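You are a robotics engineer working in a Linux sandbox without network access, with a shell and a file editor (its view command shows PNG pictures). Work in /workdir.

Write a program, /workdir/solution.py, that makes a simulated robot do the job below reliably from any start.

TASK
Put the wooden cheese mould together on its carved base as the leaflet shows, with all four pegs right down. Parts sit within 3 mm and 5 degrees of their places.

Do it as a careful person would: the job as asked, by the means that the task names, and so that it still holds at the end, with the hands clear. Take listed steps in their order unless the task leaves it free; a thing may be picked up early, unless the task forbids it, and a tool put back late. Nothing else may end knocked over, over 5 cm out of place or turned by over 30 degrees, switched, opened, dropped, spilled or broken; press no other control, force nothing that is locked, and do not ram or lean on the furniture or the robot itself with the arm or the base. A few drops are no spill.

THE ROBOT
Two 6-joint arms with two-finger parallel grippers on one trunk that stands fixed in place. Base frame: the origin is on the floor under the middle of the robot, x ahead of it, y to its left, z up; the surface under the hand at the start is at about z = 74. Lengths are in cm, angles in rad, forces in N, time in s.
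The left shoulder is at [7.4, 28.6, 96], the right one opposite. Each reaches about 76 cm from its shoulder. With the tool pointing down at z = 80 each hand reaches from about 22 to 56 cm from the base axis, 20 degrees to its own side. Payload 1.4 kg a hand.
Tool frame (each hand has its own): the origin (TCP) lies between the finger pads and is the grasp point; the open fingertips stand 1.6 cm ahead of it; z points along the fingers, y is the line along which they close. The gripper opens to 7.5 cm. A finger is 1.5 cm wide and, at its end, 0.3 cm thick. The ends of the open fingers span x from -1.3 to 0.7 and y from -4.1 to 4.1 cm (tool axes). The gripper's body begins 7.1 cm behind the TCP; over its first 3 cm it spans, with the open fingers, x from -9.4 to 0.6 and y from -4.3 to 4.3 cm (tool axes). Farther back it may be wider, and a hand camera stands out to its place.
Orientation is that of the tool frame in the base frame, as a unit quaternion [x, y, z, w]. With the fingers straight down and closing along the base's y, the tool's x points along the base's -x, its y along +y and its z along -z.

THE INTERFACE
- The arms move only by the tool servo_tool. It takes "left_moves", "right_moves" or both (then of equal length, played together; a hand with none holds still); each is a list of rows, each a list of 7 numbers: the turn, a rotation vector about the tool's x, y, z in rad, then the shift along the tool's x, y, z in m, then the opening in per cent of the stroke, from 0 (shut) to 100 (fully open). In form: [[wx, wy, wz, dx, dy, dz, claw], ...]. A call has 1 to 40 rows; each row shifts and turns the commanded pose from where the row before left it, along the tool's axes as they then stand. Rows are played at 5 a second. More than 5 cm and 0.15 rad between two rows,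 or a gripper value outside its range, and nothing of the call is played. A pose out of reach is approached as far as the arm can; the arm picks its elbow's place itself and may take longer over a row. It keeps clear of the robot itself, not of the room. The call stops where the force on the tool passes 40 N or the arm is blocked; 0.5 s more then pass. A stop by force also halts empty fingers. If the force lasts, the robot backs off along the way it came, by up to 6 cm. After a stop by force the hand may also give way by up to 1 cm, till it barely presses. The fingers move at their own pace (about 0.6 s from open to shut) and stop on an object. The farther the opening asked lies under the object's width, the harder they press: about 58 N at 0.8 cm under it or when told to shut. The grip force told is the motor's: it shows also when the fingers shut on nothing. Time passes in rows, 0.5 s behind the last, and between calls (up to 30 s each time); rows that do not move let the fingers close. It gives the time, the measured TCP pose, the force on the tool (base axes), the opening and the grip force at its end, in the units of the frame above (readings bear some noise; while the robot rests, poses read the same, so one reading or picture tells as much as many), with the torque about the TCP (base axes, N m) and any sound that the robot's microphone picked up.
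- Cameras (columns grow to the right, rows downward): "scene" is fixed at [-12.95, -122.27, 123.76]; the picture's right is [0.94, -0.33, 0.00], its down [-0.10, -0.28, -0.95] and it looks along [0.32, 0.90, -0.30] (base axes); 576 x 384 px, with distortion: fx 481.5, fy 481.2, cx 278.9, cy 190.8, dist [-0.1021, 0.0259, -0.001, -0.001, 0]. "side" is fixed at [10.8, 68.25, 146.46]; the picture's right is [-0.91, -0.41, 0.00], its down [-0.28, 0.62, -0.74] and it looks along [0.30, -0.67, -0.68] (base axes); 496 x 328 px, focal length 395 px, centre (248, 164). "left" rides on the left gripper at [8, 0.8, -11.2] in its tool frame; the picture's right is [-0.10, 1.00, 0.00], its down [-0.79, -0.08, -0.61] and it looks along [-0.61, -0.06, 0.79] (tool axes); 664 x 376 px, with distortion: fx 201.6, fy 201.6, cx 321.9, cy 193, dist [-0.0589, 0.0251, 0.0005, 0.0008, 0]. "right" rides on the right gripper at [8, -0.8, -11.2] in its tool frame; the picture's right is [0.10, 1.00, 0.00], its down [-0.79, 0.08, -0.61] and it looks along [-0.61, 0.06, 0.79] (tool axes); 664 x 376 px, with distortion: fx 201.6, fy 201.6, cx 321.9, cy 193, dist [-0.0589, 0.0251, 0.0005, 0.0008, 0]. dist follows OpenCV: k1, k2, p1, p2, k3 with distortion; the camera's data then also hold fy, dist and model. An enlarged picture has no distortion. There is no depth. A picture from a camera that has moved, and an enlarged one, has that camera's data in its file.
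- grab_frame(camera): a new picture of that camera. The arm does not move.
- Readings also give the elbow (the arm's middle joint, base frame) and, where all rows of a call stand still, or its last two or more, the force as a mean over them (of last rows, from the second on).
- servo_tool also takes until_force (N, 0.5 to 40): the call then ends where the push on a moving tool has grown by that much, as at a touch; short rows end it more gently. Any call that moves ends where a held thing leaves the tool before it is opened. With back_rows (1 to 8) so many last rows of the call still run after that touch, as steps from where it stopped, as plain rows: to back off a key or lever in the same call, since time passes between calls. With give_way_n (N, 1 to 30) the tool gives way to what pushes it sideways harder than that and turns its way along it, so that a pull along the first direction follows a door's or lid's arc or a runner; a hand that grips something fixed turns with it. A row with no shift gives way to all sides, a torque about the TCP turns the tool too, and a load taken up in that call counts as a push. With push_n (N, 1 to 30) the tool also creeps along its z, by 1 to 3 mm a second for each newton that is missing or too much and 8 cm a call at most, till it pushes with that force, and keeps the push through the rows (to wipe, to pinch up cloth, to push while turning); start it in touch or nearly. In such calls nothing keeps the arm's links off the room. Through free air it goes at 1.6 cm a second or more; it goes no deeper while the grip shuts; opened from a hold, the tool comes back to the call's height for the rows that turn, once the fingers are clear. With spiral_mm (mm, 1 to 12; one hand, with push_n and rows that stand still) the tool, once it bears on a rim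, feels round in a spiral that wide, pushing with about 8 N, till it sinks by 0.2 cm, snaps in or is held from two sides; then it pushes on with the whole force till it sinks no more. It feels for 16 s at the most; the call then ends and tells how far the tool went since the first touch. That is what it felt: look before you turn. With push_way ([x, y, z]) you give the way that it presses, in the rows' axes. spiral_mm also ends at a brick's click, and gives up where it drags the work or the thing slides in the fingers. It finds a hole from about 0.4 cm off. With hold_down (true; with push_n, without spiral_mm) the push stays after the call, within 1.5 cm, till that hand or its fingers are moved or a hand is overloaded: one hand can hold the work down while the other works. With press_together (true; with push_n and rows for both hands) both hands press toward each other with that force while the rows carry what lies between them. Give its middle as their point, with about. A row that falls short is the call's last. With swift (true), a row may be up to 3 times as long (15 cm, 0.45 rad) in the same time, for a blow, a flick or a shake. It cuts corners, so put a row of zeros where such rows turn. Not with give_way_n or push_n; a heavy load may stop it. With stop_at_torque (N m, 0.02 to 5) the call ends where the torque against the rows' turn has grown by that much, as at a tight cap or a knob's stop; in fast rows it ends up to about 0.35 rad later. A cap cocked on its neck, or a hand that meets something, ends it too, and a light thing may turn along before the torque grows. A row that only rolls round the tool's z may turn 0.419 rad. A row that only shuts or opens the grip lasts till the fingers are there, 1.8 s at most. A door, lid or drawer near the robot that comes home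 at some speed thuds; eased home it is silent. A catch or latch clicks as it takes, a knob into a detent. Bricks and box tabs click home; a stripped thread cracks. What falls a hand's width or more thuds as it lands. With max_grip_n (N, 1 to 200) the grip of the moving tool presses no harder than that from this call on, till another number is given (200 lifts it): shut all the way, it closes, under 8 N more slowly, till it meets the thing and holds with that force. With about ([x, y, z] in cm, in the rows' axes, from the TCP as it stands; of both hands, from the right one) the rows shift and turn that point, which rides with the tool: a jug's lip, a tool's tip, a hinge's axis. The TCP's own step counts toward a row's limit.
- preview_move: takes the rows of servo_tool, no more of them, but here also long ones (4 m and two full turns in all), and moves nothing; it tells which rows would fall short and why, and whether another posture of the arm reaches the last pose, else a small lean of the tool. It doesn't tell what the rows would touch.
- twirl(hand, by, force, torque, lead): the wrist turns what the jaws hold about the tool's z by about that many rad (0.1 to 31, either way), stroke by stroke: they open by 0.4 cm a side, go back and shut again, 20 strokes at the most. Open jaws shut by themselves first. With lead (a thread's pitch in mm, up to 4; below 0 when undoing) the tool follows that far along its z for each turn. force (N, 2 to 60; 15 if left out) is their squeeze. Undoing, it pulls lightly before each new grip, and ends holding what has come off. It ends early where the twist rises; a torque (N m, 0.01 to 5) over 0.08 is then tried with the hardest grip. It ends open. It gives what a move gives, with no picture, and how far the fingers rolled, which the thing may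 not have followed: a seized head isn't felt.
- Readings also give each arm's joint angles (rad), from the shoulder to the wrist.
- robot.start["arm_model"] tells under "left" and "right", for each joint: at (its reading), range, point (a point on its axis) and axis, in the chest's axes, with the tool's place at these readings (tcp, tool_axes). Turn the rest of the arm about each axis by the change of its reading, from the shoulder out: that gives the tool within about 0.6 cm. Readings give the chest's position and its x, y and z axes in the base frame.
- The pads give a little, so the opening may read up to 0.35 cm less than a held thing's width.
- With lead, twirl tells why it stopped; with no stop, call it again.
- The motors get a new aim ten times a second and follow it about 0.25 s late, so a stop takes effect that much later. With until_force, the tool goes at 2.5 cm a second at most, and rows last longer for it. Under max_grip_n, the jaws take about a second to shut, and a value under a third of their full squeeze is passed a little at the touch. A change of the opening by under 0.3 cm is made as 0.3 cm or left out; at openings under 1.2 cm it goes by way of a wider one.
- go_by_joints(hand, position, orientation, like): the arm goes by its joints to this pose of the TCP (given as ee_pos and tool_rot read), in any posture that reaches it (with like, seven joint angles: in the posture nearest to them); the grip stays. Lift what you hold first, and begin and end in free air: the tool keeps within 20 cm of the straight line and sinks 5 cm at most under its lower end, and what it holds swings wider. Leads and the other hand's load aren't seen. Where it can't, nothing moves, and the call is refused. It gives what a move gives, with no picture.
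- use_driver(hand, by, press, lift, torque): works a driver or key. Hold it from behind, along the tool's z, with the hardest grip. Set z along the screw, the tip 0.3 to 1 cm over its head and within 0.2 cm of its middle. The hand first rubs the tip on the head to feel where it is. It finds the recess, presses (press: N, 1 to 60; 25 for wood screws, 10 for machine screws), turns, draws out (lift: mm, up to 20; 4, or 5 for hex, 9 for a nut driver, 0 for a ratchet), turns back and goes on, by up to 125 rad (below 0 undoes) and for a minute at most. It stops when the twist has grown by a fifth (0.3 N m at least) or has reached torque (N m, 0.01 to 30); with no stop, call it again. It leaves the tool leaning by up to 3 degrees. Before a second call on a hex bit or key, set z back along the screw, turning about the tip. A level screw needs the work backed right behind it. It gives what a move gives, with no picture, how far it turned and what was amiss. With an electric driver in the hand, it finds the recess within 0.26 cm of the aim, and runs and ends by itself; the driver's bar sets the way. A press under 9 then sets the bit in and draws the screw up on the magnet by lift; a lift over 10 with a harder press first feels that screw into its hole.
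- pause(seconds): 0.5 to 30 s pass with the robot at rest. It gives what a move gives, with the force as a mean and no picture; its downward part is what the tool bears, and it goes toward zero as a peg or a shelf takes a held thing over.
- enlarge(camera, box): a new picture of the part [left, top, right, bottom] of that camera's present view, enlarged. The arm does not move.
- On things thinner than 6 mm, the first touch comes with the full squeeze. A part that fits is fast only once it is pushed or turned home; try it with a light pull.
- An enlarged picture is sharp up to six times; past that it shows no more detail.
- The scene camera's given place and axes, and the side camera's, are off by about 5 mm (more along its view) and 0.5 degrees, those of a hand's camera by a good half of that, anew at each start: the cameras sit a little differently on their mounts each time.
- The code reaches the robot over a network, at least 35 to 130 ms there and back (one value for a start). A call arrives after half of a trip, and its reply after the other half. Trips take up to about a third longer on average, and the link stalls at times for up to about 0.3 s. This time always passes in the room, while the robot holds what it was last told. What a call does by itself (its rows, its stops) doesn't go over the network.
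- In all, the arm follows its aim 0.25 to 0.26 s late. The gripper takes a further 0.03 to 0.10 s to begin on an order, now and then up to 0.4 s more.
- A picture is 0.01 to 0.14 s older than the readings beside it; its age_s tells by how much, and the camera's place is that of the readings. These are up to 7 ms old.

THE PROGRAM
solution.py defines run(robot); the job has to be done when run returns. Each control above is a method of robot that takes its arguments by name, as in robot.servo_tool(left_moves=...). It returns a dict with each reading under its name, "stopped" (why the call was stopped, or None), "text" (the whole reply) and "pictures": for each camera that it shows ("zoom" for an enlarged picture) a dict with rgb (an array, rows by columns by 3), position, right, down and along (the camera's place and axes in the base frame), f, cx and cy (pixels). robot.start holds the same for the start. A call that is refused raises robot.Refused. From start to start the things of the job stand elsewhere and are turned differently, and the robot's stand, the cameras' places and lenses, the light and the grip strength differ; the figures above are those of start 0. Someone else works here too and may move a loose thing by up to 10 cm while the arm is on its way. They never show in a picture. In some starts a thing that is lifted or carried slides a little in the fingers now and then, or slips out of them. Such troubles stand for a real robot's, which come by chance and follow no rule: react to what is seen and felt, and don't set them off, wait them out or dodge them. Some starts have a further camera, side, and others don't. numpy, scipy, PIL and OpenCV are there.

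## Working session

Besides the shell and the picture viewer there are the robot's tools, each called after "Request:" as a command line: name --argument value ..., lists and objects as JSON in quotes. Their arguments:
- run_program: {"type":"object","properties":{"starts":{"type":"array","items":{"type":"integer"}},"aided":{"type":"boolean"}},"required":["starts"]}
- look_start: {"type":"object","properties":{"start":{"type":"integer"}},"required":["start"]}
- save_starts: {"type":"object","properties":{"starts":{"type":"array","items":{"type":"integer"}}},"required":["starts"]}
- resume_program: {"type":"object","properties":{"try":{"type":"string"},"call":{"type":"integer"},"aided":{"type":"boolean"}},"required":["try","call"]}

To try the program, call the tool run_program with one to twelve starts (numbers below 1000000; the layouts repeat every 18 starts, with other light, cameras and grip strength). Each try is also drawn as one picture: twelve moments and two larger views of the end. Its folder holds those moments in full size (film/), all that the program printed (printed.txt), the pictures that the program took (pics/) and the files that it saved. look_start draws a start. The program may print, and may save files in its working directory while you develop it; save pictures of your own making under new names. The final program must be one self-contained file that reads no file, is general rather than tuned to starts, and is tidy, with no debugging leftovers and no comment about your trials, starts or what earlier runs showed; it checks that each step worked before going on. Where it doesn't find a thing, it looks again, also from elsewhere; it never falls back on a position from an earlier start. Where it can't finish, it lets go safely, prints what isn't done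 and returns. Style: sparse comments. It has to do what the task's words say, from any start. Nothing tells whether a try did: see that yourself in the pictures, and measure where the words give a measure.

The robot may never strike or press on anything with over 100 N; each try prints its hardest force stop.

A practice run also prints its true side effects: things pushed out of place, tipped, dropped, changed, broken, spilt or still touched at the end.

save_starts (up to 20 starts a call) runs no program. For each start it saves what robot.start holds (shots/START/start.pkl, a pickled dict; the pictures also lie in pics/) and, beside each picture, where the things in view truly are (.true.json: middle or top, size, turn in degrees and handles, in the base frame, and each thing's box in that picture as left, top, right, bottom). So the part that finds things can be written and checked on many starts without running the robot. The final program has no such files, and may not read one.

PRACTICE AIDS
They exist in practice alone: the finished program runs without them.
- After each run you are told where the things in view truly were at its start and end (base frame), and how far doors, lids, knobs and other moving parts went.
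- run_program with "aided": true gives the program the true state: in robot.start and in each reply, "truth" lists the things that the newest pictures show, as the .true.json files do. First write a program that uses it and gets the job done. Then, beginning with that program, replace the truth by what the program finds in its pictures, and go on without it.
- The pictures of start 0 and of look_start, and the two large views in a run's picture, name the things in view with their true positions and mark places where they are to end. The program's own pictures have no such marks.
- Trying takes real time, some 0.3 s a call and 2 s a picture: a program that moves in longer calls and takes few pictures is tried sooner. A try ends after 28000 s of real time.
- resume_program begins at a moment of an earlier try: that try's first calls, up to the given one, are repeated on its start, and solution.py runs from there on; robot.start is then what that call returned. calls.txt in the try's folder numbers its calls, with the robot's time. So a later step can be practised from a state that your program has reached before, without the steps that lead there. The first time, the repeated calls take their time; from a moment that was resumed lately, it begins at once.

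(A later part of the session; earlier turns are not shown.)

```bash
cd /workdir && cat src/e_world.py src/g_plan.py
```

```text
# ---------------------------------------------------------------- keeping track of things

# Shifts and turns in a thing's own axes: its play in a seat, the same when it may have ridden up,
# and how much of a measured offset it keeps.
PLAY = {TENON: (0.4, 0.08, 0.1, 0.015, 0.012, 0.012), SLOTTED: (0.15, 0.4, 0.05, 0.02, 0.006, 0.03),
        PEG: (0.06, 0.06, 0.4, 0.02, 0.02, 0)}
ASKEW = {TENON: (0.4, 0.06, 0.25, 0.015, 0.04, 0.012), SLOTTED: (0.08, 0.4, 0.2, 0.03, 0.03, 0.03),
         PEG: (0.2, 0.06, 0.4, 0.03, 0.03, 0)}
KEEPS = {TENON: (1, 0.5, 0.3, 0.3, 0.3, 0.5), SLOTTED: (0.5, 1, 0.3, 0.3, 0.3, 1), PEG: (0.5, 0.5, 1, 0.5, 0.5, 0)}
STRAYS = {TENON: grid((0, 2.5, 0.1), (2, 0.6, 0.3)), SLOTTED: grid((1, 2.5, 0.1), (5, 0.1, 0.025)), PEG: grid((2, 3.5, 0.15))}
SLIPS = {LOOSE: grid((0, 1.2, 0.2), (2, 2.2, 0.2), (4, 0.45, 0.025)), IN_HOLE: grid((2, 1.2, 0.1))}


class Bench:
    """`things` are those whose places are known; `lost` holds the others as families: a thing and what sits on it."""

    def __init__(self, robot):
        self.arms = [Arm(robot, 'left'), Arm(robot, 'right')]
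        self.base, self.block = Thing(BASE, np.eye(4)), Thing(BLOCK, np.eye(4))
        pegs = [Thing(PEG, seat, self.block, seat) for seat in BLOCK_SEATS]
        self.things = []
        self.lost = [[self.base], [self.block, *pegs]] + [[Thing(shape, np.eye(4))] for shape in (TENON, SLOTTED) * 2]

    def all(self, shape, on=...):
        return [t for t in self.things if t.shape is shape and on in (..., t.on)]

    def family(self, root):
        return [t for t in self.things if root in (t, t.on)]

    def vacant(self, root, seat):
        return all(np.linalg.norm((t.seat - seat)[:2, 3]) > 2 for t in sum(self.lost, self.things) if t.on is root)

    def scene(self, arm, anchor, play):
        """Items for a fit, those of self.things first."""
        items = []
        for t in self.things:
            if t is arm.held:
                items.append(Item(t.shape, inv(arm.mount) @ arm.grip, arm.slack, rides=True, pivot=inv(arm.grip)[:3, 3]))
            elif t.on is anchor:
                items.append(Item(t.shape, anchor.T @ t.seat @ twist(t.stray * KEEPS[t.shape]), play[t.shape]))
            else:
                items.append(Item(t.shape, t.T, used=t is anchor))
        return items + gripper_items(arm.mount, arm.gap) + [Item(STAND, np.eye(4), used=False)]

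    def guesses(self, arm, view, anchor, doubt):
        """Camera poses from which the anchor would look as in the picture, likeliest first."""
        C, items = arm.camera, self.scene(arm, anchor, PLAY)
        step = 0.1 + 0.1 * doubt
        moves = grid((0, doubt, step), (1, doubt, step), (2, 0.3 * doubt, 0.6), (5, 0.05 * doubt, step / 9))
        middle = shift(*anchor.middle)
        reach = np.clip(0.9 * step * view.f / np.linalg.norm(C[:3, 3] - anchor.middle), 2.5, 10)
        chosen = [k for k, item in enumerate(items) if item.used and not item.rides]
        score = scan(view, items, seen_from(C, items), chosen, inv(C) @ middle @ moves @ inv(middle) @ C, reach)
        score -= 0.02 * (moves[:, :2, 3] ** 2).sum(1) / doubt ** 2
        for _ in range(3):
            best = moves[score.argmax()]
            yield middle @ inv(best) @ inv(middle) @ C
            score[np.linalg.norm(moves[:, :2, 3] - best[:2, 3], axis=1) < 0.6] -= 1

    def match(self, arm, view, C, anchor, doubt, play=PLAY):
        """Fits the anchor, what sits on it and what the hand holds; gives the share of edges found, camera and items."""
        items = self.scene(arm, anchor, play)
        slack = (*[0.3 + 0.35 * doubt] * 2, 0.1 + 0.3 * doubt, *[0.005 + 0.01 * doubt] * 2, 0.03)
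        windows = (max(12, int(view.f / 25)), max(10, int(view.f / 45)), 6, 4)[doubt < 2.5:]
        C = fit(view, C, items, slack, shift(*(C @ inv(arm.mount))[:3, 3]), windows)
        poses, before, jumped = seen_from(C, items), [copy.copy(item) for item in items], []
        for k, (t, item) in enumerate(zip(self.things, items)):
            if item.used and t is not anchor and item.share < 0.9 and (arm.slack in SLIPS or not item.rides):
                moves = item.pivot @ (SLIPS[arm.slack] if item.rides else STRAYS[t.shape]) @ inv(item.pivot)
                score = scan(view, items, poses, [k], poses[k] @ moves @ inv(poses[k]), max(3, view.f / 150))
                score -= 0.015 * np.linalg.norm(moves[:, :3, 3], axis=1)
                if score.max() > score[len(score) // 2] + 0.03:
                    item.T = item.T @ moves[score.argmax()]
                    jumped.append(k)
        if jumped:
            C = fit(view, C, items, slack, shift(*(C @ inv(arm.mount))[:3, 3]), windows[-3:])
            for k in jumped:
                if items[k].share < before[k].share + 0.06:
                    items[k] = before[k]
        fixed, own = [item for item in items if item.used and not item.rides], items[self.things.index(anchor)]
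        share = sum(item.found for item in fixed) / (sum(item.seen for item in fixed) + 5)
        return max(share, own.found / (own.seen + 10) - 0.05), C, items

    def close_up(self, arm, anchor, doubt, region=None):
        region = np.vstack([t.pts for t in self.family(anchor)]) if region is None else region
        if arm.held and np.linalg.norm(arm.T[:3, 3] - anchor.middle) < 22:
            region = np.vstack([region, apply(arm.load, arm.held.shape.pts)])
        return arm.picture(around(region, 0.8 + 0.8 * doubt))

    def look(self, arm, view, anchor, doubt=0.6, least=0.6, play=PLAY):
        """Measures the anchor, what sits on it and what the hand holds; tells whether the anchor was found.
        A difference along the table moves the things; one in height or tilt is the arm's."""
        fits = []
        for C in self.guesses(arm, view, anchor, doubt):
            fits.append(self.match(arm, view, C, anchor, doubt, play))
            if fits[-1][0] > 0.85:
                break
        share, C, items = max(fits, key=lambda f: f[0])
        if share < least:
            return False
        tool = C @ inv(arm.mount)
        along = flat(*arm.T[:2, 3], 0, -offset(arm.T, tool)[5]) @ shift(*-tool[:2, 3])
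        arm.correct(along @ tool)
        for t, item in zip(self.things, items):
            if item.used:
                t.share = item.share if item.seen > 6 else np.nan
                if t is arm.held:
                    arm.grip = arm.mount @ item.T if t.share > 0.6 else arm.grip
                    t.T = arm.load
                else:
                    t.T = along @ (item.T if t.share > 0.6 else t.T)
        return True

    def see(self, arm, anchor, doubt=0.6, region=None):
        """Looks, and looks again more widely where the anchor or the held thing is not as expected."""
        view = self.close_up(arm, anchor, doubt, region)
        if not self.look(arm, view, anchor, doubt, 0.72):
            view = self.close_up(arm, anchor, doubt + 2)
            if not self.look(arm, view, anchor, doubt + 2, 0.68):
                raise Trouble(f'the {anchor.name} is not where it was')
        if arm.held and arm.held.share < 0.65 and arm.slack != IN_HOLE:
            grip, slack = arm.grip, arm.slack
            arm.slack, view = LOOSE, self.close_up(arm, anchor, 1.5)
            self.look(arm, view, anchor)
            if arm.held.share < 0.45:
                raise Trouble(f'the {arm.held.name} has shifted in the {arm.name} hand')
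            old, new = (apply(inv(arm.mount) @ T, arm.held.shape.pts) for T in (grip, arm.grip))
            if (np.linalg.norm(np.cross(old, new), axis=1) / np.linalg.norm(old, axis=1)).max() < 0.1:
                arm.grip, arm.slack = grip, slack
        return view

    def calibrate(self, arm):
        """Finds where the fingers truly are in their camera's view."""
        view = arm.picture(apply(arm.T, box((-4, 1.5), (-5.2, 5.2), (-2, 2.5))))
        fingers = [Item(FINGERS[s], shift(y=s * arm.gap / 2)) for s in (-1, 1)]
        moves = grid((0, 0.8, 0.1), (1, 0.8, 0.1), (2, 0.9, 0.3))
        mount = arm.mount @ inv(moves[scan(view, fingers, seen_from(arm.mount, fingers), [0, 1], moves, 6).argmax()])
        mount = fit(view, mount, fingers, (0.3, 0.3, 0.3, 0.003, 0.003, 0.003), mount, (12, 8, 6, 4))
        if min(f.share for f in fingers) > 0.5:
            arm.mount, arm.calibrated = mount, True

    def travel(self, arm, goal):
        """Up, over and down to the goal, above everything on the table."""
        body = np.vstack([gripper_points(arm.gap)] + ([apply(arm.grip, arm.held.shape.pts)] if arm.held else []))
        floor = max([81.5] + [t.pts[:, 2].max() for t in sum(self.lost, self.things) if t is not arm.held]) + 2.8

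        def raised(T):
            pts = apply(T, body)
            return shift(z=max(0, (np.interp(pts[:, 0], (18, 22), (max(floor, 88), floor)) - pts[:, 2]).max())) @ T

        A, B = raised(arm.T), raised(goal)
        path = arm.stretch(arm.T, A, 2) + [raised(T) for T in arm.stretch(A, B, 4, True)] + arm.stretch(B, goal, 2)
        arm.follow([arm.angles(T) for T in path])

    def park(self, arm):
        goal = flat(24, 44 * arm.side, 97, 0.6 * arm.side) @ DOWN
        if np.linalg.norm(arm.T[:3, 3] - goal[:3, 3]) > 4:
            self.travel(arm, goal)

    def go(self, arm, goal):
        self.park(self.arms[arm.side > 0])
        self.travel(arm, goal)


# ---------------------------------------------------------------- planning

def holds(places, tilts):
    """Tool poses in a part's frame, and the risk in each."""
    ways = [(p, tilt) for p in places for tilt in tilts]
    return (np.array([shift(*p) @ DOWN @ turn(y=-tilt * DEG) @ shift(z=-0.7) for p, tilt in ways]),
            np.array([0.05 * p[0] ** 2 + 2 * (p[2] - places[0][2]) + ((tilt - 5) / 25) ** 2 for p, tilt in ways]))


def spins(n):
    return np.array([turn(z=2 * np.pi * k / n) for k in range(n)])


TILTS = range(-20, 36, 5)
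WALL_HOLDS = holds([(x, 0, z) for x in (-3, -1.5, 0, 1.5, 3) for z in (4.3, 5.1)], TILTS)
HOLDS = {TENON: WALL_HOLDS, SLOTTED: WALL_HOLDS, PEG: holds([(0, 0, 6.35)], TILTS),
         BASE: holds([(x, s * 7.07, DECK + 0.75) for x in (-3.6, 0, 3.6) for s in (-1, 1)], range(-5, 36, 5))}
SPINS = {TENON: spins(2), SLOTTED: spins(2), PEG: spins(24), BASE: spins(2)}
OPENING = {TENON: 3.2, SLOTTED: 3.2, PEG: 2.9, BASE: 2.0}
GRIPPED = {TENON: 1.55, SLOTTED: 1.55, PEG: 1.58, BASE: 0.68}
# A standing wall may be taken askew: it rights itself between the closing fingers.
SKEWS = np.array([0, -12, 12, -24, 24]) * DEG

SEATS = {TENON: [shift(0, s * SEAT, DECK) for s in (-1, 1)],
         SLOTTED: [flat(s * 5.8, 0, DECK, -s * np.pi / 2) for s in (-1, 1)],
         PEG: [shift(s * HOLE_X, u * SEAT, DECK + WALL_H - PEG_SHAFT) for s in (-1, 1) for u in (-1, 1)]}
APPROACH = {TENON: [shift(), shift(z=2.5)], SLOTTED: [shift(), shift(0, 4.8, 1)], PEG: [shift(z=0.5), shift(z=4.5)]}
HOPELESS = 40.0


def shortfall(room, enough, least):
    return 5 * (np.maximum(enough - room, 0) / (enough - least)) ** 2 + HOPELESS * (room < least)


def reach_risk(side, tools):
    return shortfall(leeway(side, tools).min(0), 4.0, 0.8)


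def crowd_risk(tools, gap, things):
    near = [t for t in things if np.linalg.norm(tools[..., :2, 3] - t.T[:2, 3], axis=-1).min() < 28]
    return shortfall(clearance(tools, gap, near).min(0), 1.0, 0.2)


def stand_risk(tools, gap):
    if tools[..., 0, 3].min() > 33:
        return 0.0
    return shortfall(clearance(tools, gap, ROBOT).min(0), 2.6, 0.0)


@functools.lru_cache(None)
def seat_ways(shape, k):
    """Tool poses (step, spin, hold) in the base's frame for filling a seat, and their risk amid the other parts."""
    seat = SEATS[shape][k]
    tools = (seat @ np.array(APPROACH[shape]))[:, None, None] @ SPINS[shape][:, None] @ HOLDS[shape][0]
    stages = list(SEATS)[:list(SEATS).index(shape) + 1]
    others = [Thing(kind, T) for kind in stages for T in SEATS[kind] if T is not seat]
    risk = crowd_risk(tools, OPENING[shape], others) + HOLDS[shape][1]
    if shape is PEG:
        outward = np.sign(seat[0, 3]) * ((tools[1] @ shift(8, 0, -11.2))[..., 0, 3] - seat[0, 3])
        risk = risk + np.interp(outward, (-3, 0), (2.5, 0)) + (np.minimum(TILTS, 0) / 8) ** 2
    return tools, risk


def put_risk(side, base, shape, k, things):
    tools, risk = seat_ways(shape, k)
    tools = base @ tools
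    risk = risk + reach_risk(side, tools) + stand_risk(tools, OPENING[shape])
    return risk + crowd_risk(tools, OPENING[shape], things) if things else risk


def pick_ways(side, part, things):
    """Poses in which the fingers may meet the part, and the risk (way, hold) in each."""
    skews = SKEWS[:1] if part.shape in (PEG, BASE) else SKEWS
    poses = np.array([part.T @ shift(z=5) @ turn(x=a) @ shift(z=-5) @ S for a in skews for S in SPINS[part.shape]])
    tools = np.array([poses, poses @ shift(z=3)])[:, :, None] @ HOLDS[part.shape][0]
    gap = OPENING[part.shape]
    risk = reach_risk(side, tools) + stand_risk(tools, gap) + crowd_risk(tools, gap, [t for t in things if t is not part])
    return poses, risk + np.repeat(6 * np.abs(skews), len(SPINS[part.shape]))[:, None]


def matchings(risk):
    """The least total risk of giving each part (row) a seat (column), and that choice of seats."""
    rows = range(len(risk))
    return min((sum(risk[i][k] for i, k in zip(rows, order)), order) for order in itertools.permutations(range(len(risk[0])), len(risk)))


def vantage(base):
    """The side and tool pose for a slanting view across the tenon walls, which shows heights apart from shifts."""
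    ways = list(itertools.product((0, 180), range(-45, 46, 15), (8, 16, 24), (25, 29)))
    sight = shift(8, 0, -11.2) @ turn(y=-22 * DEG)
    tools = np.array([base.T @ flat(0, 0, 5, (90 + half + off) * DEG) @ DOWN @ turn(y=-tilt * DEG) @ turn(y=-22 * DEG)
                      @ shift(z=-reach) @ inv(sight) for half, off, tilt, reach in ways])
    plain = np.array([(off / 25) ** 2 + ((tilt - 24) / 12) ** 2 + reach / 10 for _, off, tilt, reach in ways])
    risk = np.array([plain + reach_risk(side, tools[None]) + stand_risk(tools[None], 7.5) for side in (1, -1)])
    side, k = np.unravel_index(risk.argmin(), risk.shape)
    return (1, -1)[side], tools[k]


def footprint(thing):
    (x0, y0, _), (x1, y1, _) = thing.shape.pts.min(0), thing.shape.pts.max(0)
    t = np.linspace(0, 1, 13)
    xs, ys = x0 + t * (x1 - x0), y0 + t * (y1 - y0)
    return apply(thing.T, np.vstack([box(xs, (y0, y1), (1,)), box((x0, x1), ys, (1,))]))


def better_place(things, base):
    """Where to draw the base so that the arms reach every seat: (its poses on the way, side, hold), or None to leave it."""
    loose = [t for t in things if t is not base]
    picks = {side: {t: pick_ways(side, t, things)[1].min(0) for t in loose if t.shape in SEATS} for side in (1, -1)}

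    def job_risk(T):
        total = 0.0
        for shape, seats in SEATS.items():
            puts = {side: [put_risk(side, T, shape, k, ()).min(0) for k in range(len(seats))] for side in picks}
            total += matchings([[min((picks[side][t] + puts[side][k]).min() for side in picks) for k in range(len(seats))]
                                for t in loose if t.shape is shape])[0]
        return total

    def route(move, haste):
        """Poses on the way; with haste the turn comes before the shift."""
        return [moved(base.T, np.r_[move[:2] * s ** haste, 0, 0, 0, move[2] * (1 - (1 - s) ** haste)]) for s in np.arange(1, 9) / 8]

    rims = np.vstack([footprint(t) for t in loose if not t.on])
    grabs = {side: pick_ways(side, base, things)[1] + HOLDS[BASE][1] for side in picks}
    best, choice = job_risk(base.T) - 6, None
    moves = box(np.arange(-15, 2, 1.5), np.arange(-12, 13, 2), np.arange(-72, 73, 12) * DEG)
    efforts = 0.3 * np.hypot(moves[:, 0], moves[:, 1]) + 3 * np.abs(moves[:, 2])
    for effort, move in zip(np.sort(efforts), moves[np.argsort(efforts)]):
        if effort + 4 > best:
            break
        room, path = max(((distance(rims, [Thing(BASE, T) for T in path]), path) for path in (route(move, 1), route(move, 2.5))),
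                         key=lambda way: way[0])
        if room < 0.5 or apply(path[-1], BASE.pts)[:, 0].min() < max(rims[:, 0].min(), 23):
            continue
        risk = effort + 2 * max(2.5 - room, 0) + job_risk(path[-1])
        if risk < best:
            tools = np.array(path[1::2])[:, None, None] @ SPINS[BASE][:, None] @ HOLDS[BASE][0]
            crowd = crowd_risk(tools, OPENING[BASE], loose) + stand_risk(tools, OPENING[BASE])
            for side, grab in grabs.items():
                both = risk + 0.5 * (grab + crowd + reach_risk(side, tools))
                if both.min() < best:
                    spin, hold = np.unravel_index(both.argmin(), both.shape)
                    best, choice = both.min(), (path, side, SPINS[BASE][spin] @ HOLDS[BASE][0][hold])
    return choice
```

```bash
cd /workdir && cat src/h_job.py src/i_run.py
```

```text
# ---------------------------------------------------------------- the job

class Job(Finder):
    def stray(self, arm):
        """The held part's pose in the seat it is meant for."""
        return inv(self.base.T @ arm.seat) @ arm.load

    def aim(self, arm, T):
        """The tool pose that holds the part at T in the seat it is meant for."""
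        return self.base.T @ arm.seat @ T @ inv(arm.grip)

    def grasp(self, arm, part, way, hold):
        """Closes the fingers on a part; `way` is the pose, in its own frame, in which they are to meet it."""
        def goal(up):
            return part.T @ way @ shift(z=up) @ hold

        anchor, fine = part.on or part, 0.13 if part.shape is PEG else 0.22
        if abs(arm.gap - OPENING[part.shape]) > 0.2:
            arm.set_claw(OPENING[part.shape])
        self.go(arm, goal(6))
        self.see(arm, anchor, 2.2)
        hover = 2.2 if part.shape in (PEG, BASE) else 3.2
        arm.slide(goal(hover), pace=1.0)
        self.see(arm, anchor)
        arm.settle(goal(hover), (0, 0, 1), (0.3, 0.25, 0.4, 0.035, 0.035, 0.035), goal(0), tries=5)
        arm.slide(goal(0), pace=0.8)
        arm.settle(goal(0), (0, 0, 1), (1.2 * fine, fine, fine, 0.025, 0.03, 0.025), goal(0), tries=5)
        miss = inv(arm.T) @ goal(0)
        arm.set_claw(0)
        if not GRIPPED[part.shape] - 0.35 < arm.gap < GRIPPED[part.shape] + 0.35:
            raise Trouble(f'the {arm.name} hand missed the {part.name}')
        if part.on is self.base:
            self.see(arm, self.base)
            arm.grip, arm.slack, arm.seat = inv(arm.T) @ part.T @ way, FIRM, part.seat @ way
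        else:
            arm.grip, arm.slack, arm.seat = twist(np.r_[miss[:3, 3], rotv(miss)] * (1, 0, 1, 0, 1, 0)) @ inv(hold), LOOSE, None
        arm.held, part.on, part.T = part, None, arm.load

    def let_go(self, arm, seated):
        part, arm.held = arm.held, None
        part.T, part.on, part.seat = arm.load, self.base if seated else None, arm.seat
        if seated and part.shape is PEG:
            part.seat = shift(*(inv(self.base.T) @ self.peg_place(arm, HOLE_X, WALL_H - PEG_SHAFT))[:3, 3])
            part.T = pose(self.base.T[:3, :3], part.T[:3, 3])
        arm.set_claw(OPENING[part.shape])
        arm.slide(shift(z=4) @ arm.T, pace=0.8)

    def draw_base(self, path, side, hold):
        """Pinches a rail of the base and slides it along the path."""
        arm, base = self.arms[side < 0], self.base
        moves = [offset(base.T, T) for T in path]
        self.grasp(arm, base, np.eye(4), hold)
        goals = [moved(shift(z=0.1) @ base.T, move) for move in moves]
        arm.slide(*(goals @ inv(arm.grip)), pace=1.0)
        aim = goals[-1]
        for _ in range(3):
            miss = offset(arm.load, goals[-1]) * (1, 1, 0, 0, 0, 1)
            if np.linalg.norm(miss) > 0.6 or abs(miss[5]) > 0.05:
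                aim = moved(aim, miss)
                arm.slide(aim @ inv(arm.grip), pace=0.6)
        arm.relax()
        self.let_go(arm, False)
        base.T = flat(*base.T[:2, 3], TABLE_Z, yaw_of(base.T))
        self.see(arm, base, 1.5)

    def land(self, arm, height):
        """Lowers the held part till it stands on something that is about so high."""
        arm.sink(arm.load[2, 3] - height + 0.3)
        for _ in range(4):
            before = arm.load[2, 3]
            arm.press(shift(z=-0.3) @ arm.T, 3)
            if before - arm.load[2, 3] < 0.3:
                break
        arm.relax()

    def gauge(self, arm, height, region=None):
        """The held part stands this high on the base: that tells how far off it is along the line of sight.
        A wall is first let settle flat between the fingers."""
        part = arm.held
        wall = part.shape is not PEG
        if wall:
            arm.set_claw(THICK + 0.7)
            arm.set_claw(0)
        arm.slack = FIRM
        view = self.see(arm, self.base, 0.6, region)
        grip, share = arm.grip, part.share
        foot = shift(wall * part.shape.solids[0].pts[:, 0].max() * np.sign((inv(arm.load) @ arm.camera)[0, 3]))
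        T = arm.load @ foot @ turn(y=wall * np.arcsin(arm.load[2, 0]))
        sight = (T - arm.camera)[:3, 3]
        arm.grip = inv(arm.T) @ shift(*sight / sight[2] * (self.base.T[2, 3] + height - T[2, 3])) @ T @ inv(foot)
        arm.slack = ON_EDGE if wall else ON_TIP
        self.look(arm, view, self.base)
        arm.slack = FIRM
        if part.share < share - (0.25 if wall else 0.12):
            arm.grip = grip

    def put_tenon(self, arm):
        """Leaning a little, the wall is drawn across the groove till its lower edge catches in it."""
        base, inward = self.base, 2.8 * np.sign(inv(arm.seat)[1, 3])

        def goal(across, up, lean=4 * DEG):
            return self.aim(arm, shift(0, across, up) @ turn(x=lean))

        def height():
            return self.stray(arm)[2, 3]

        self.go(arm, goal(inward, 4.8, 0))
        self.see(arm, base, 2.2)
        for attempt, start in enumerate((0.15, 0.25, 0.1, 0.35, 0.0)):
            if attempt == 2 or arm.slack == LOOSE:
                arm.rise(1.3 - height())
                arm.slide(goal(inward, 1.8, 0), pace=0.8)
                self.see(arm, base)
                arm.settle(goal(inward, 0.6, 0), arm.grip[:3, 3], (0.25, 0.4, 0.3, 0.02, 0.03, 0.03), base.T, 0.8)
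                self.land(arm, TABLE_Z + BASE_H)
                self.gauge(arm, BASE_H)
            arm.rise(1.3 - height())
            arm.slide(goal(start, 1.2), pace=0.8)
            self.see(arm, base)
            arm.settle(goal(start, 0.6), arm.grip[:3, 3], (0.15, 0.08, 0.25, 0.015, 0.015, 0.008), base.T, 0.35)
            arm.sink(height() - 0.35)
            for across in (-0.3, -0.7, -1.1, -1.6):
                if height() > 0.3:
                    arm.slide(goal(across, -0.05), pace=0.25)
            arm.relax()
            self.see(arm, base)
            if height() < 0.4:
                arm.slide(goal(0, -0.1, 0), pace=0.3)
                arm.press(goal(0, 0, 0), 4)
                arm.relax()
                self.see(arm, base)
                if height() < 0.2:
                    return
        raise Trouble('a tenon wall does not go into its groove')

    def right_tenon(self, arm):
        """Works a wall that has ridden up back into its groove, and slides it to the middle."""
        if max(apply(self.stray(arm), ((-5, 0, 0), (5, 0, 0)))[:, 2]) > 0.2:
            for across in (0.5, -0.5, 0):
                arm.slide(self.aim(arm, shift(0, across, -0.1)), pace=0.25, force=-3 * UP)
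        for _ in range(3):
            arm.relax()
            self.see(arm, self.base)
            if abs(self.stray(arm)[0, 3]) > 0.15:
                arm.settle(self.aim(arm, np.eye(4)), arm.grip[:3, 3], (0.1, 0.3, 0.3, 0.03, 0.02, 0.03), self.base.T, tries=3, free=False)
            else:
                break

    def outward(self, arm):
        """The held slotted wall's seat in the world, with its y away from the base's middle."""
        return self.base.T @ min(SEATS[SLOTTED], key=lambda T: np.linalg.norm((T - arm.seat)[:3, 3]))

    def tips(self, arm):
        """The ends of the tenons that the held slotted wall passes over."""
        ends = np.array([apply(inv(self.outward(arm)) @ t.T, ((-9, 0, 3), (9, 0, 3))) for t in self.all(TENON, self.base)])
        return ends[range(2), ends[..., 1].argmax(1)]

    def before_tenons(self, arm, along, out, up=0.0):
        return shift(*self.outward(arm)[:3, :3] @ (along, out, up)) @ self.aim(arm, np.eye(4))

    def put_slotted(self, arm):
        """Sets the wall down on the base, before the tenons, and pushes it over them."""
        def goal(out, up):
            tips = self.tips(arm)
            return self.before_tenons(arm, tips[:, 0].mean(), tips[:, 1].max() + THICK / 2 + out, up)

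        self.go(arm, goal(1.8, 5.8))
        self.see(arm, self.base, 2.2)
        arm.slide(goal(1.2, 3), goal(0.8, 1.0), pace=0.6)
        self.see(arm, self.base)
        arm.settle(goal(0.5, 0), apply(arm.grip, (0, 0, 3)), (0.1, 0.15, 0.2, 0.02, 0.015, 0.012), self.outward(arm), 0.5)
        self.land(arm, TABLE_Z + DECK)
        self.see(arm, self.base)
        self.gauge(arm, DECK)
        self.push_home(arm)

    def push_home(self, arm):
        """Slides the held wall along the base, over the tenons and up to their shoulders."""
        def slots():
            return apply(inv(self.outward(arm)) @ arm.load, ((-SEAT, 0, 3), (SEAT, 0, 3)))

        def goal(out):
            return self.before_tenons(arm, 0.7 * self.tips(arm)[:, 0].mean(), out)

        def push(out, force):
            arm.slide(goal(out), pace=0.3, force=-force * self.outward(arm)[:3, 1] - 1.5 * UP)

        def lack():
            """How far the wall has still to go till it is over the ends of both tenons."""
            return slots()[:, 1].max() - THICK / 2 - self.tips(arm)[:, 1].min() + 0.55

        for attempt in range(7):
            if lack() < 0:
                break
            for _ in range(3):
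                aim = goal(slots()[:, 1].mean()), apply(arm.grip, (0, 0, 3)), (0.08, 0.25, 0.3, 0.03, 0.02, 0.02), self.outward(arm)
                if arm.settle(*aim, tries=0):
                    break
                arm.settle(*aim, tries=3, free=False)
                self.see(arm, self.base)
            if slots()[:, 2].max() > 3.07 or attempt:
                self.gauge(arm, DECK)
            before, drag = self.tips(arm)[:, 1], 0.8
            for _ in range(4):
                out = slots()[:, 1].mean() - min(lack() + 0.15, 1.2)
                push(out, drag)
                self.see(arm, self.base)
                drag += np.clip(slots()[:, 1].mean() - out, -0.3, 0.8)
                if lack() < 0 or (before - self.tips(arm)[:, 1]).max() > 0.25:
                    break
        else:
            raise Trouble('a slotted wall does not go over the tenons')
        for force in (1.3, 2, 3, 4, 5.5):
            push(-0.1, force)
            arm.relax()
            self.see(arm, self.base)
            if slots()[:, 1].max() < 0.06:
                break

    def peg_wall(self, arm):
        return min(self.all(TENON, self.base), key=lambda t: np.linalg.norm((t.T - self.base.T @ arm.seat)[:3, 3]))

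    def peg_place(self, arm, along=HOLE_X, height=TENON_TOP):
        """The held peg's pose with its tip on a point of the tenon wall in which its hole is."""
        seat, wall = self.base.T @ arm.seat, self.peg_wall(arm)
        spot = apply(wall.T, (np.sign((inv(wall.T) @ seat)[0, 3]) * along, 0, height))
        return flat(*spot[:2], TABLE_Z + DECK + height, yaw_of(seat))

    def peg_miss(self, arm):
        """How far the held peg's tip is beside its hole, and above the hole's mouth."""
        miss = (arm.load - self.peg_place(arm))[:3, 3]
        return np.hypot(*miss[:2]), miss[2]

    def corner(self, arm):
        return apply(self.peg_place(arm), box((-3, 3), (-3, 3), (-2, 2)))

    def put_peg(self, arm):
        base = self.base

        def goal(along, height):
            return self.peg_place(arm, along, height) @ inv(arm.grip)

        def rise(height):
            arm.rise(TABLE_Z + DECK + height - arm.load[2, 3])

        def look():
            self.see(arm, base, 0.5, self.corner(arm))
            return self.peg_miss(arm)

        def gauge():
            rise(WALL_H + 1.2)
            arm.slide(goal(3.8, WALL_H + 1.5), pace=0.6)
            arm.slack = LOOSE
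            look()
            arm.settle(goal(3.8, WALL_H), arm.grip[:3, 3], (0.25, 0.2, 0.3, 0.025, 0.025, 0.1), base.T, 0.8)
            self.land(arm, TABLE_Z + DECK + WALL_H)
            self.gauge(arm, DECK + WALL_H, self.corner(arm))

        def descend():
            """Down past the slotted wall, wide of it."""
            rise(WALL_H + 1.1)
            arm.slide(goal(HOLE_X + 0.4, WALL_H + 1), pace=0.6)
            arm.settle(goal(HOLE_X + 0.4, WALL_H + 0.8), arm.grip[:3, 3], (0.25, 0.3, 0.5, 0.03, 0.03, 0.1), base.T, tries=3)
            arm.slide(goal(HOLE_X + 0.4, TENON_TOP + 0.8), pace=0.5)

        def enter():
            for _ in range(4):
                if look()[1] > 1.6 or arm.slack == LOOSE:
                    return False
                aim = goal(HOLE_X, TENON_TOP), arm.grip[:3, 3], (0.08, 0.08, 0.15, 0.025, 0.025, 0.1), base.T, 0.4
                if arm.settle(*aim, tries=0):
                    break
                arm.settle(*aim, tries=5)
            arm.sink(self.peg_miss(arm)[1] + 0.8)
            arm.slack = IN_HOLE
            arm.press(shift(z=-0.3) @ arm.T, 4)
            for force in (7, 12):
                arm.press(shift(z=-0.3) @ arm.T, force)
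                arm.relax()
                aside, over = look()
                if not -0.45 < over < -0.22:
                    break
            return over < -0.33 and aside < 0.4

        self.go(arm, goal(3.8, WALL_H + 3.5))
        self.see(arm, base, 2.2)
        for attempt in range(8):
            if attempt % 2 == 0 or arm.slack == LOOSE:
                gauge()
            if self.peg_miss(arm)[1] > 1.5:
                descend()
            if enter():
                return self.drive(arm)
            if self.caught(arm):
                return
            rise(TENON_TOP + 1)
        raise Trouble('a peg does not find its hole')

    def caught(self, arm):
        """Lifts a pressed peg a little and tells whether its wall comes along; if so, both are set down again."""
        if arm.slack != IN_HOLE:
            return False
        wall, start = self.peg_wall(arm), arm.T
        hole = apply(inv(wall.T), self.peg_place(arm)[:3, 3])
        arm.rise(0.6)
        view = self.close_up(arm, self.base, 0.5, self.corner(arm))
        item = self.match(arm, view, arm.camera, self.base, 0.6)[2][self.things.index(wall)]
        if item.share > 0.6 and np.linalg.norm(apply(item.T - wall.T, hole)) < 0.3:
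            arm.slack = FIRM
            return False
        arm.slide(start, pace=0.3)
        arm.press(shift(z=-0.3) @ start, 8)
        arm.relax()
        return True

    def drive(self, arm):
        """Presses the held peg down its hole, no harder than it needs."""
        def left():
            return self.stray(arm)[2, 3]

        force, last, arm.slack = 10, left(), IN_HOLE
        while force < 33:
            before = left()
            arm.press(self.peg_place(arm, HOLE_X, WALL_H - PEG_SHAFT + max(before - 0.6, 0)) @ inv(arm.grip), force)
            if left() < -0.012 * force or before - left() < 0.3 or self.peg_miss(arm)[0] > 0.7:
                arm.relax()
                self.see(arm, self.base, 0.5, self.corner(arm))
                if self.peg_miss(arm)[0] > 0.5:
                    raise Trouble('a peg has left its hole')
                tips = apply(arm.T, gripper_points(arm.gap))[:, 2].min() - (TABLE_Z + DECK + WALL_H)
                if left() < 0.1 or last - 0.06 < left() and (left() < 0.25 or tips < 0.12):
                    break
                last = left()
            force += 4 * (before - left() < 0.8)
        arm.relax()

    def put(self, arm):
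        {TENON: self.put_tenon, SLOTTED: self.put_slotted, PEG: self.put_peg}[arm.held.shape](arm)
        self.let_go(arm, True)

    def free_seats(self, shape):
        return [k for k, seat in enumerate(SEATS[shape]) if self.vacant(self.base, seat)]

    def fill(self, shape, free):
        """Takes one loose part of this shape to one of the free seats; the hardest of the moves first."""
        base = self.base
        parts = [t for t in self.all(shape) if t.on is not base]
        options = {}
        for part, arm in itertools.product(parts, self.arms):
            poses, pick = pick_ways(arm.side, part, self.things)
            others = [t for t in self.things if base not in (t, t.on) and t is not part]
            for k in free:
                put = put_risk(arm.side, base.T, shape, k, others)
                risk = pick.min(0) + put.min(0)
                h = risk.argmin()
                options.setdefault((part, k), []).append(
                    (risk[h], arm, inv(part.T) @ poses[pick[:, h].argmin()], HOLDS[shape][0][h], SPINS[shape][put[:, h].argmin()]))
        best = {key: min(ways, key=lambda way: way[0]) for key, ways in options.items()}
        order = matchings([[best[part, k][0] for k in free] for part in parts])[1]
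        part, k = max(((part, free[i]) for part, i in zip(parts, order)),
                      key=lambda key: (distance(key[0].pts, [base]) < 1, best[key][0]))
        self.move(part, SEATS[shape][k], *best[part, k])

    def move(self, part, seat, risk, arm, way, hold, spin):
        self.grasp(arm, part, way, hold)
        arm.seat, part.mends = seat @ spin, 0
        arm.slide(shift(z=3.5) @ arm.T, pace=0.6)
        self.put(arm)

    def fault(self, part):
        """How far a seated part is off, as a multiple of what is let pass."""
        T = inv(self.base.T @ part.seat) @ part.T
        if part.shape is PEG:
            return T[2, 3] / 0.16
        ends = apply(T, ((-5, 0, 0), (5, 0, 0)))
        if part.shape is SLOTTED:
            out = ends[:, 1] * -np.sign(inv(part.seat)[1, 3])
            return max(out.mean() / 0.2, out.max() / 0.28)
        return max(ends[:, 2].max() / 0.3, abs(T[0, 3]) / 0.4 * bool(self.free_seats(SLOTTED)))

    def inspect(self):
        """The seated parts that are off their places, in the order of building."""
        side, goal = vantage(self.base)
        arm = self.arms[side < 0]
        self.go(arm, goal)
        self.look(arm, self.see(arm, self.base, 2.2), self.base, play=ASKEW)
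        seated = [t for shape in SEATS for t in self.all(shape, self.base)]
        for part in seated:
            if part.share < 0.3:
                part.on = None
                raise Trouble(f'a {part.name} is not in its place')
        return [t for t in seated if self.fault(t) > (1, 1, 1.4, 1.8)[min(t.mends, 3)]]

    def mend(self, part):
        part.mends += 1
        ways, (tools, risk) = SPINS[part.shape], HOLDS[part.shape]
        risk = risk + np.array([pick_ways(arm.side, part, self.things)[1][:len(ways)] for arm in self.arms])
        a, k, h = np.unravel_index(risk.argmin(), risk.shape)
        arm = self.arms[a]
        self.grasp(arm, part, ways[k], shift(z=0.35 * (part.shape is PEG)) @ tools[h])
        {TENON: self.right_tenon, SLOTTED: self.push_home, PEG: self.drive}[part.shape](arm)
        self.let_go(arm, True)

    def build(self):
        """Goes on from whatever state the mould is in; gives the parts that stay off their places."""
        for arm in self.arms:
            if arm.held:
                self.put(arm)
        if not self.all(TENON, self.base) and (move := better_place(self.things, self.base)):
            self.draw_base(*move)
        while True:
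            faults = self.inspect() if self.all(TENON, self.base) else []
            open_shapes = [shape for shape in SEATS if self.free_seats(shape)]
            if mendable := [t for t in faults if t.mends < 5]:
                self.mend(mendable[0])
            elif open_shapes:
                self.fill(open_shapes[0], self.free_seats(open_shapes[0]))
            else:
                return faults

    def engaged(self, arm):
        """Whether the held part is so far in its seat that it must not be lifted."""
        if arm.seat is None or arm.held.mends:
            return arm.seat is not None
        x, y, z = self.stray(arm)[:3, 3]
        if arm.held.shape is PEG:
            return z < 2.3 and np.hypot(x, y) < 0.7 or self.caught(arm)
        return z < 0.35 and np.hypot(x, y) < 5

    def back_off(self, arm):
        """Brings a hand up from the work; it keeps a part that has no footing."""
        with contextlib.suppress(Trouble):
            arm.relax()
        if arm.held and (arm.held is self.base or self.engaged(arm)):
            self.let_go(arm, arm.held is not self.base)
        elif not arm.held and not arm.claw:
            arm.set_claw(arm.gap + 1.6)
        if arm.T[2, 3] < 90:
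            arm.slide(shift(z=5) @ arm.T, pace=0.8)

    def set_down(self, arm):
        """Leaves the held part on a clear spot of the table."""
        spots = box(np.arange(28, 46, 2), arm.side * np.arange(6, 46, 2), (TABLE_Z,))
        spot = spots[distance(spots[:, None], [t for t in sum(self.lost, self.things) if t is not arm.held]).argmax()]
        goal = flat(*spot, yaw_of(arm.load)) @ inv(arm.grip)
        self.go(arm, shift(z=1.5) @ goal)
        self.land(arm, TABLE_Z)
        self.let_go(arm, False)

    def work(self):
        """Gives what is left undone."""
        undone, searches = [], 0
        for _ in range(12):
            try:
                self.survey()
                return [f'a {part.name} is not right in its place' for part in self.build()]
            except Trouble as trouble:
                undone, searches = [str(trouble)], searches + bool(self.lost)
                print('Starting over from what is there:', trouble)
            for arm in self.arms:
                with contextlib.suppress(Trouble):
                    self.back_off(arm)
            if searches == 2:
                break
        return undone + [f'{len(free)} x {NAMES[shape]} not put in' for shape in SEATS if (free := self.free_seats(shape))]

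    def clear(self):
        for arm in self.arms:
            with contextlib.suppress(Trouble):
                if arm.held:
                    self.set_down(arm)
                self.park(arm)


def run(robot):
    job = Job(robot)
    undone = job.work()
    job.clear()
    print('Not done: ' + '; '.join(undone) if undone else 'The mould is put together.')
```

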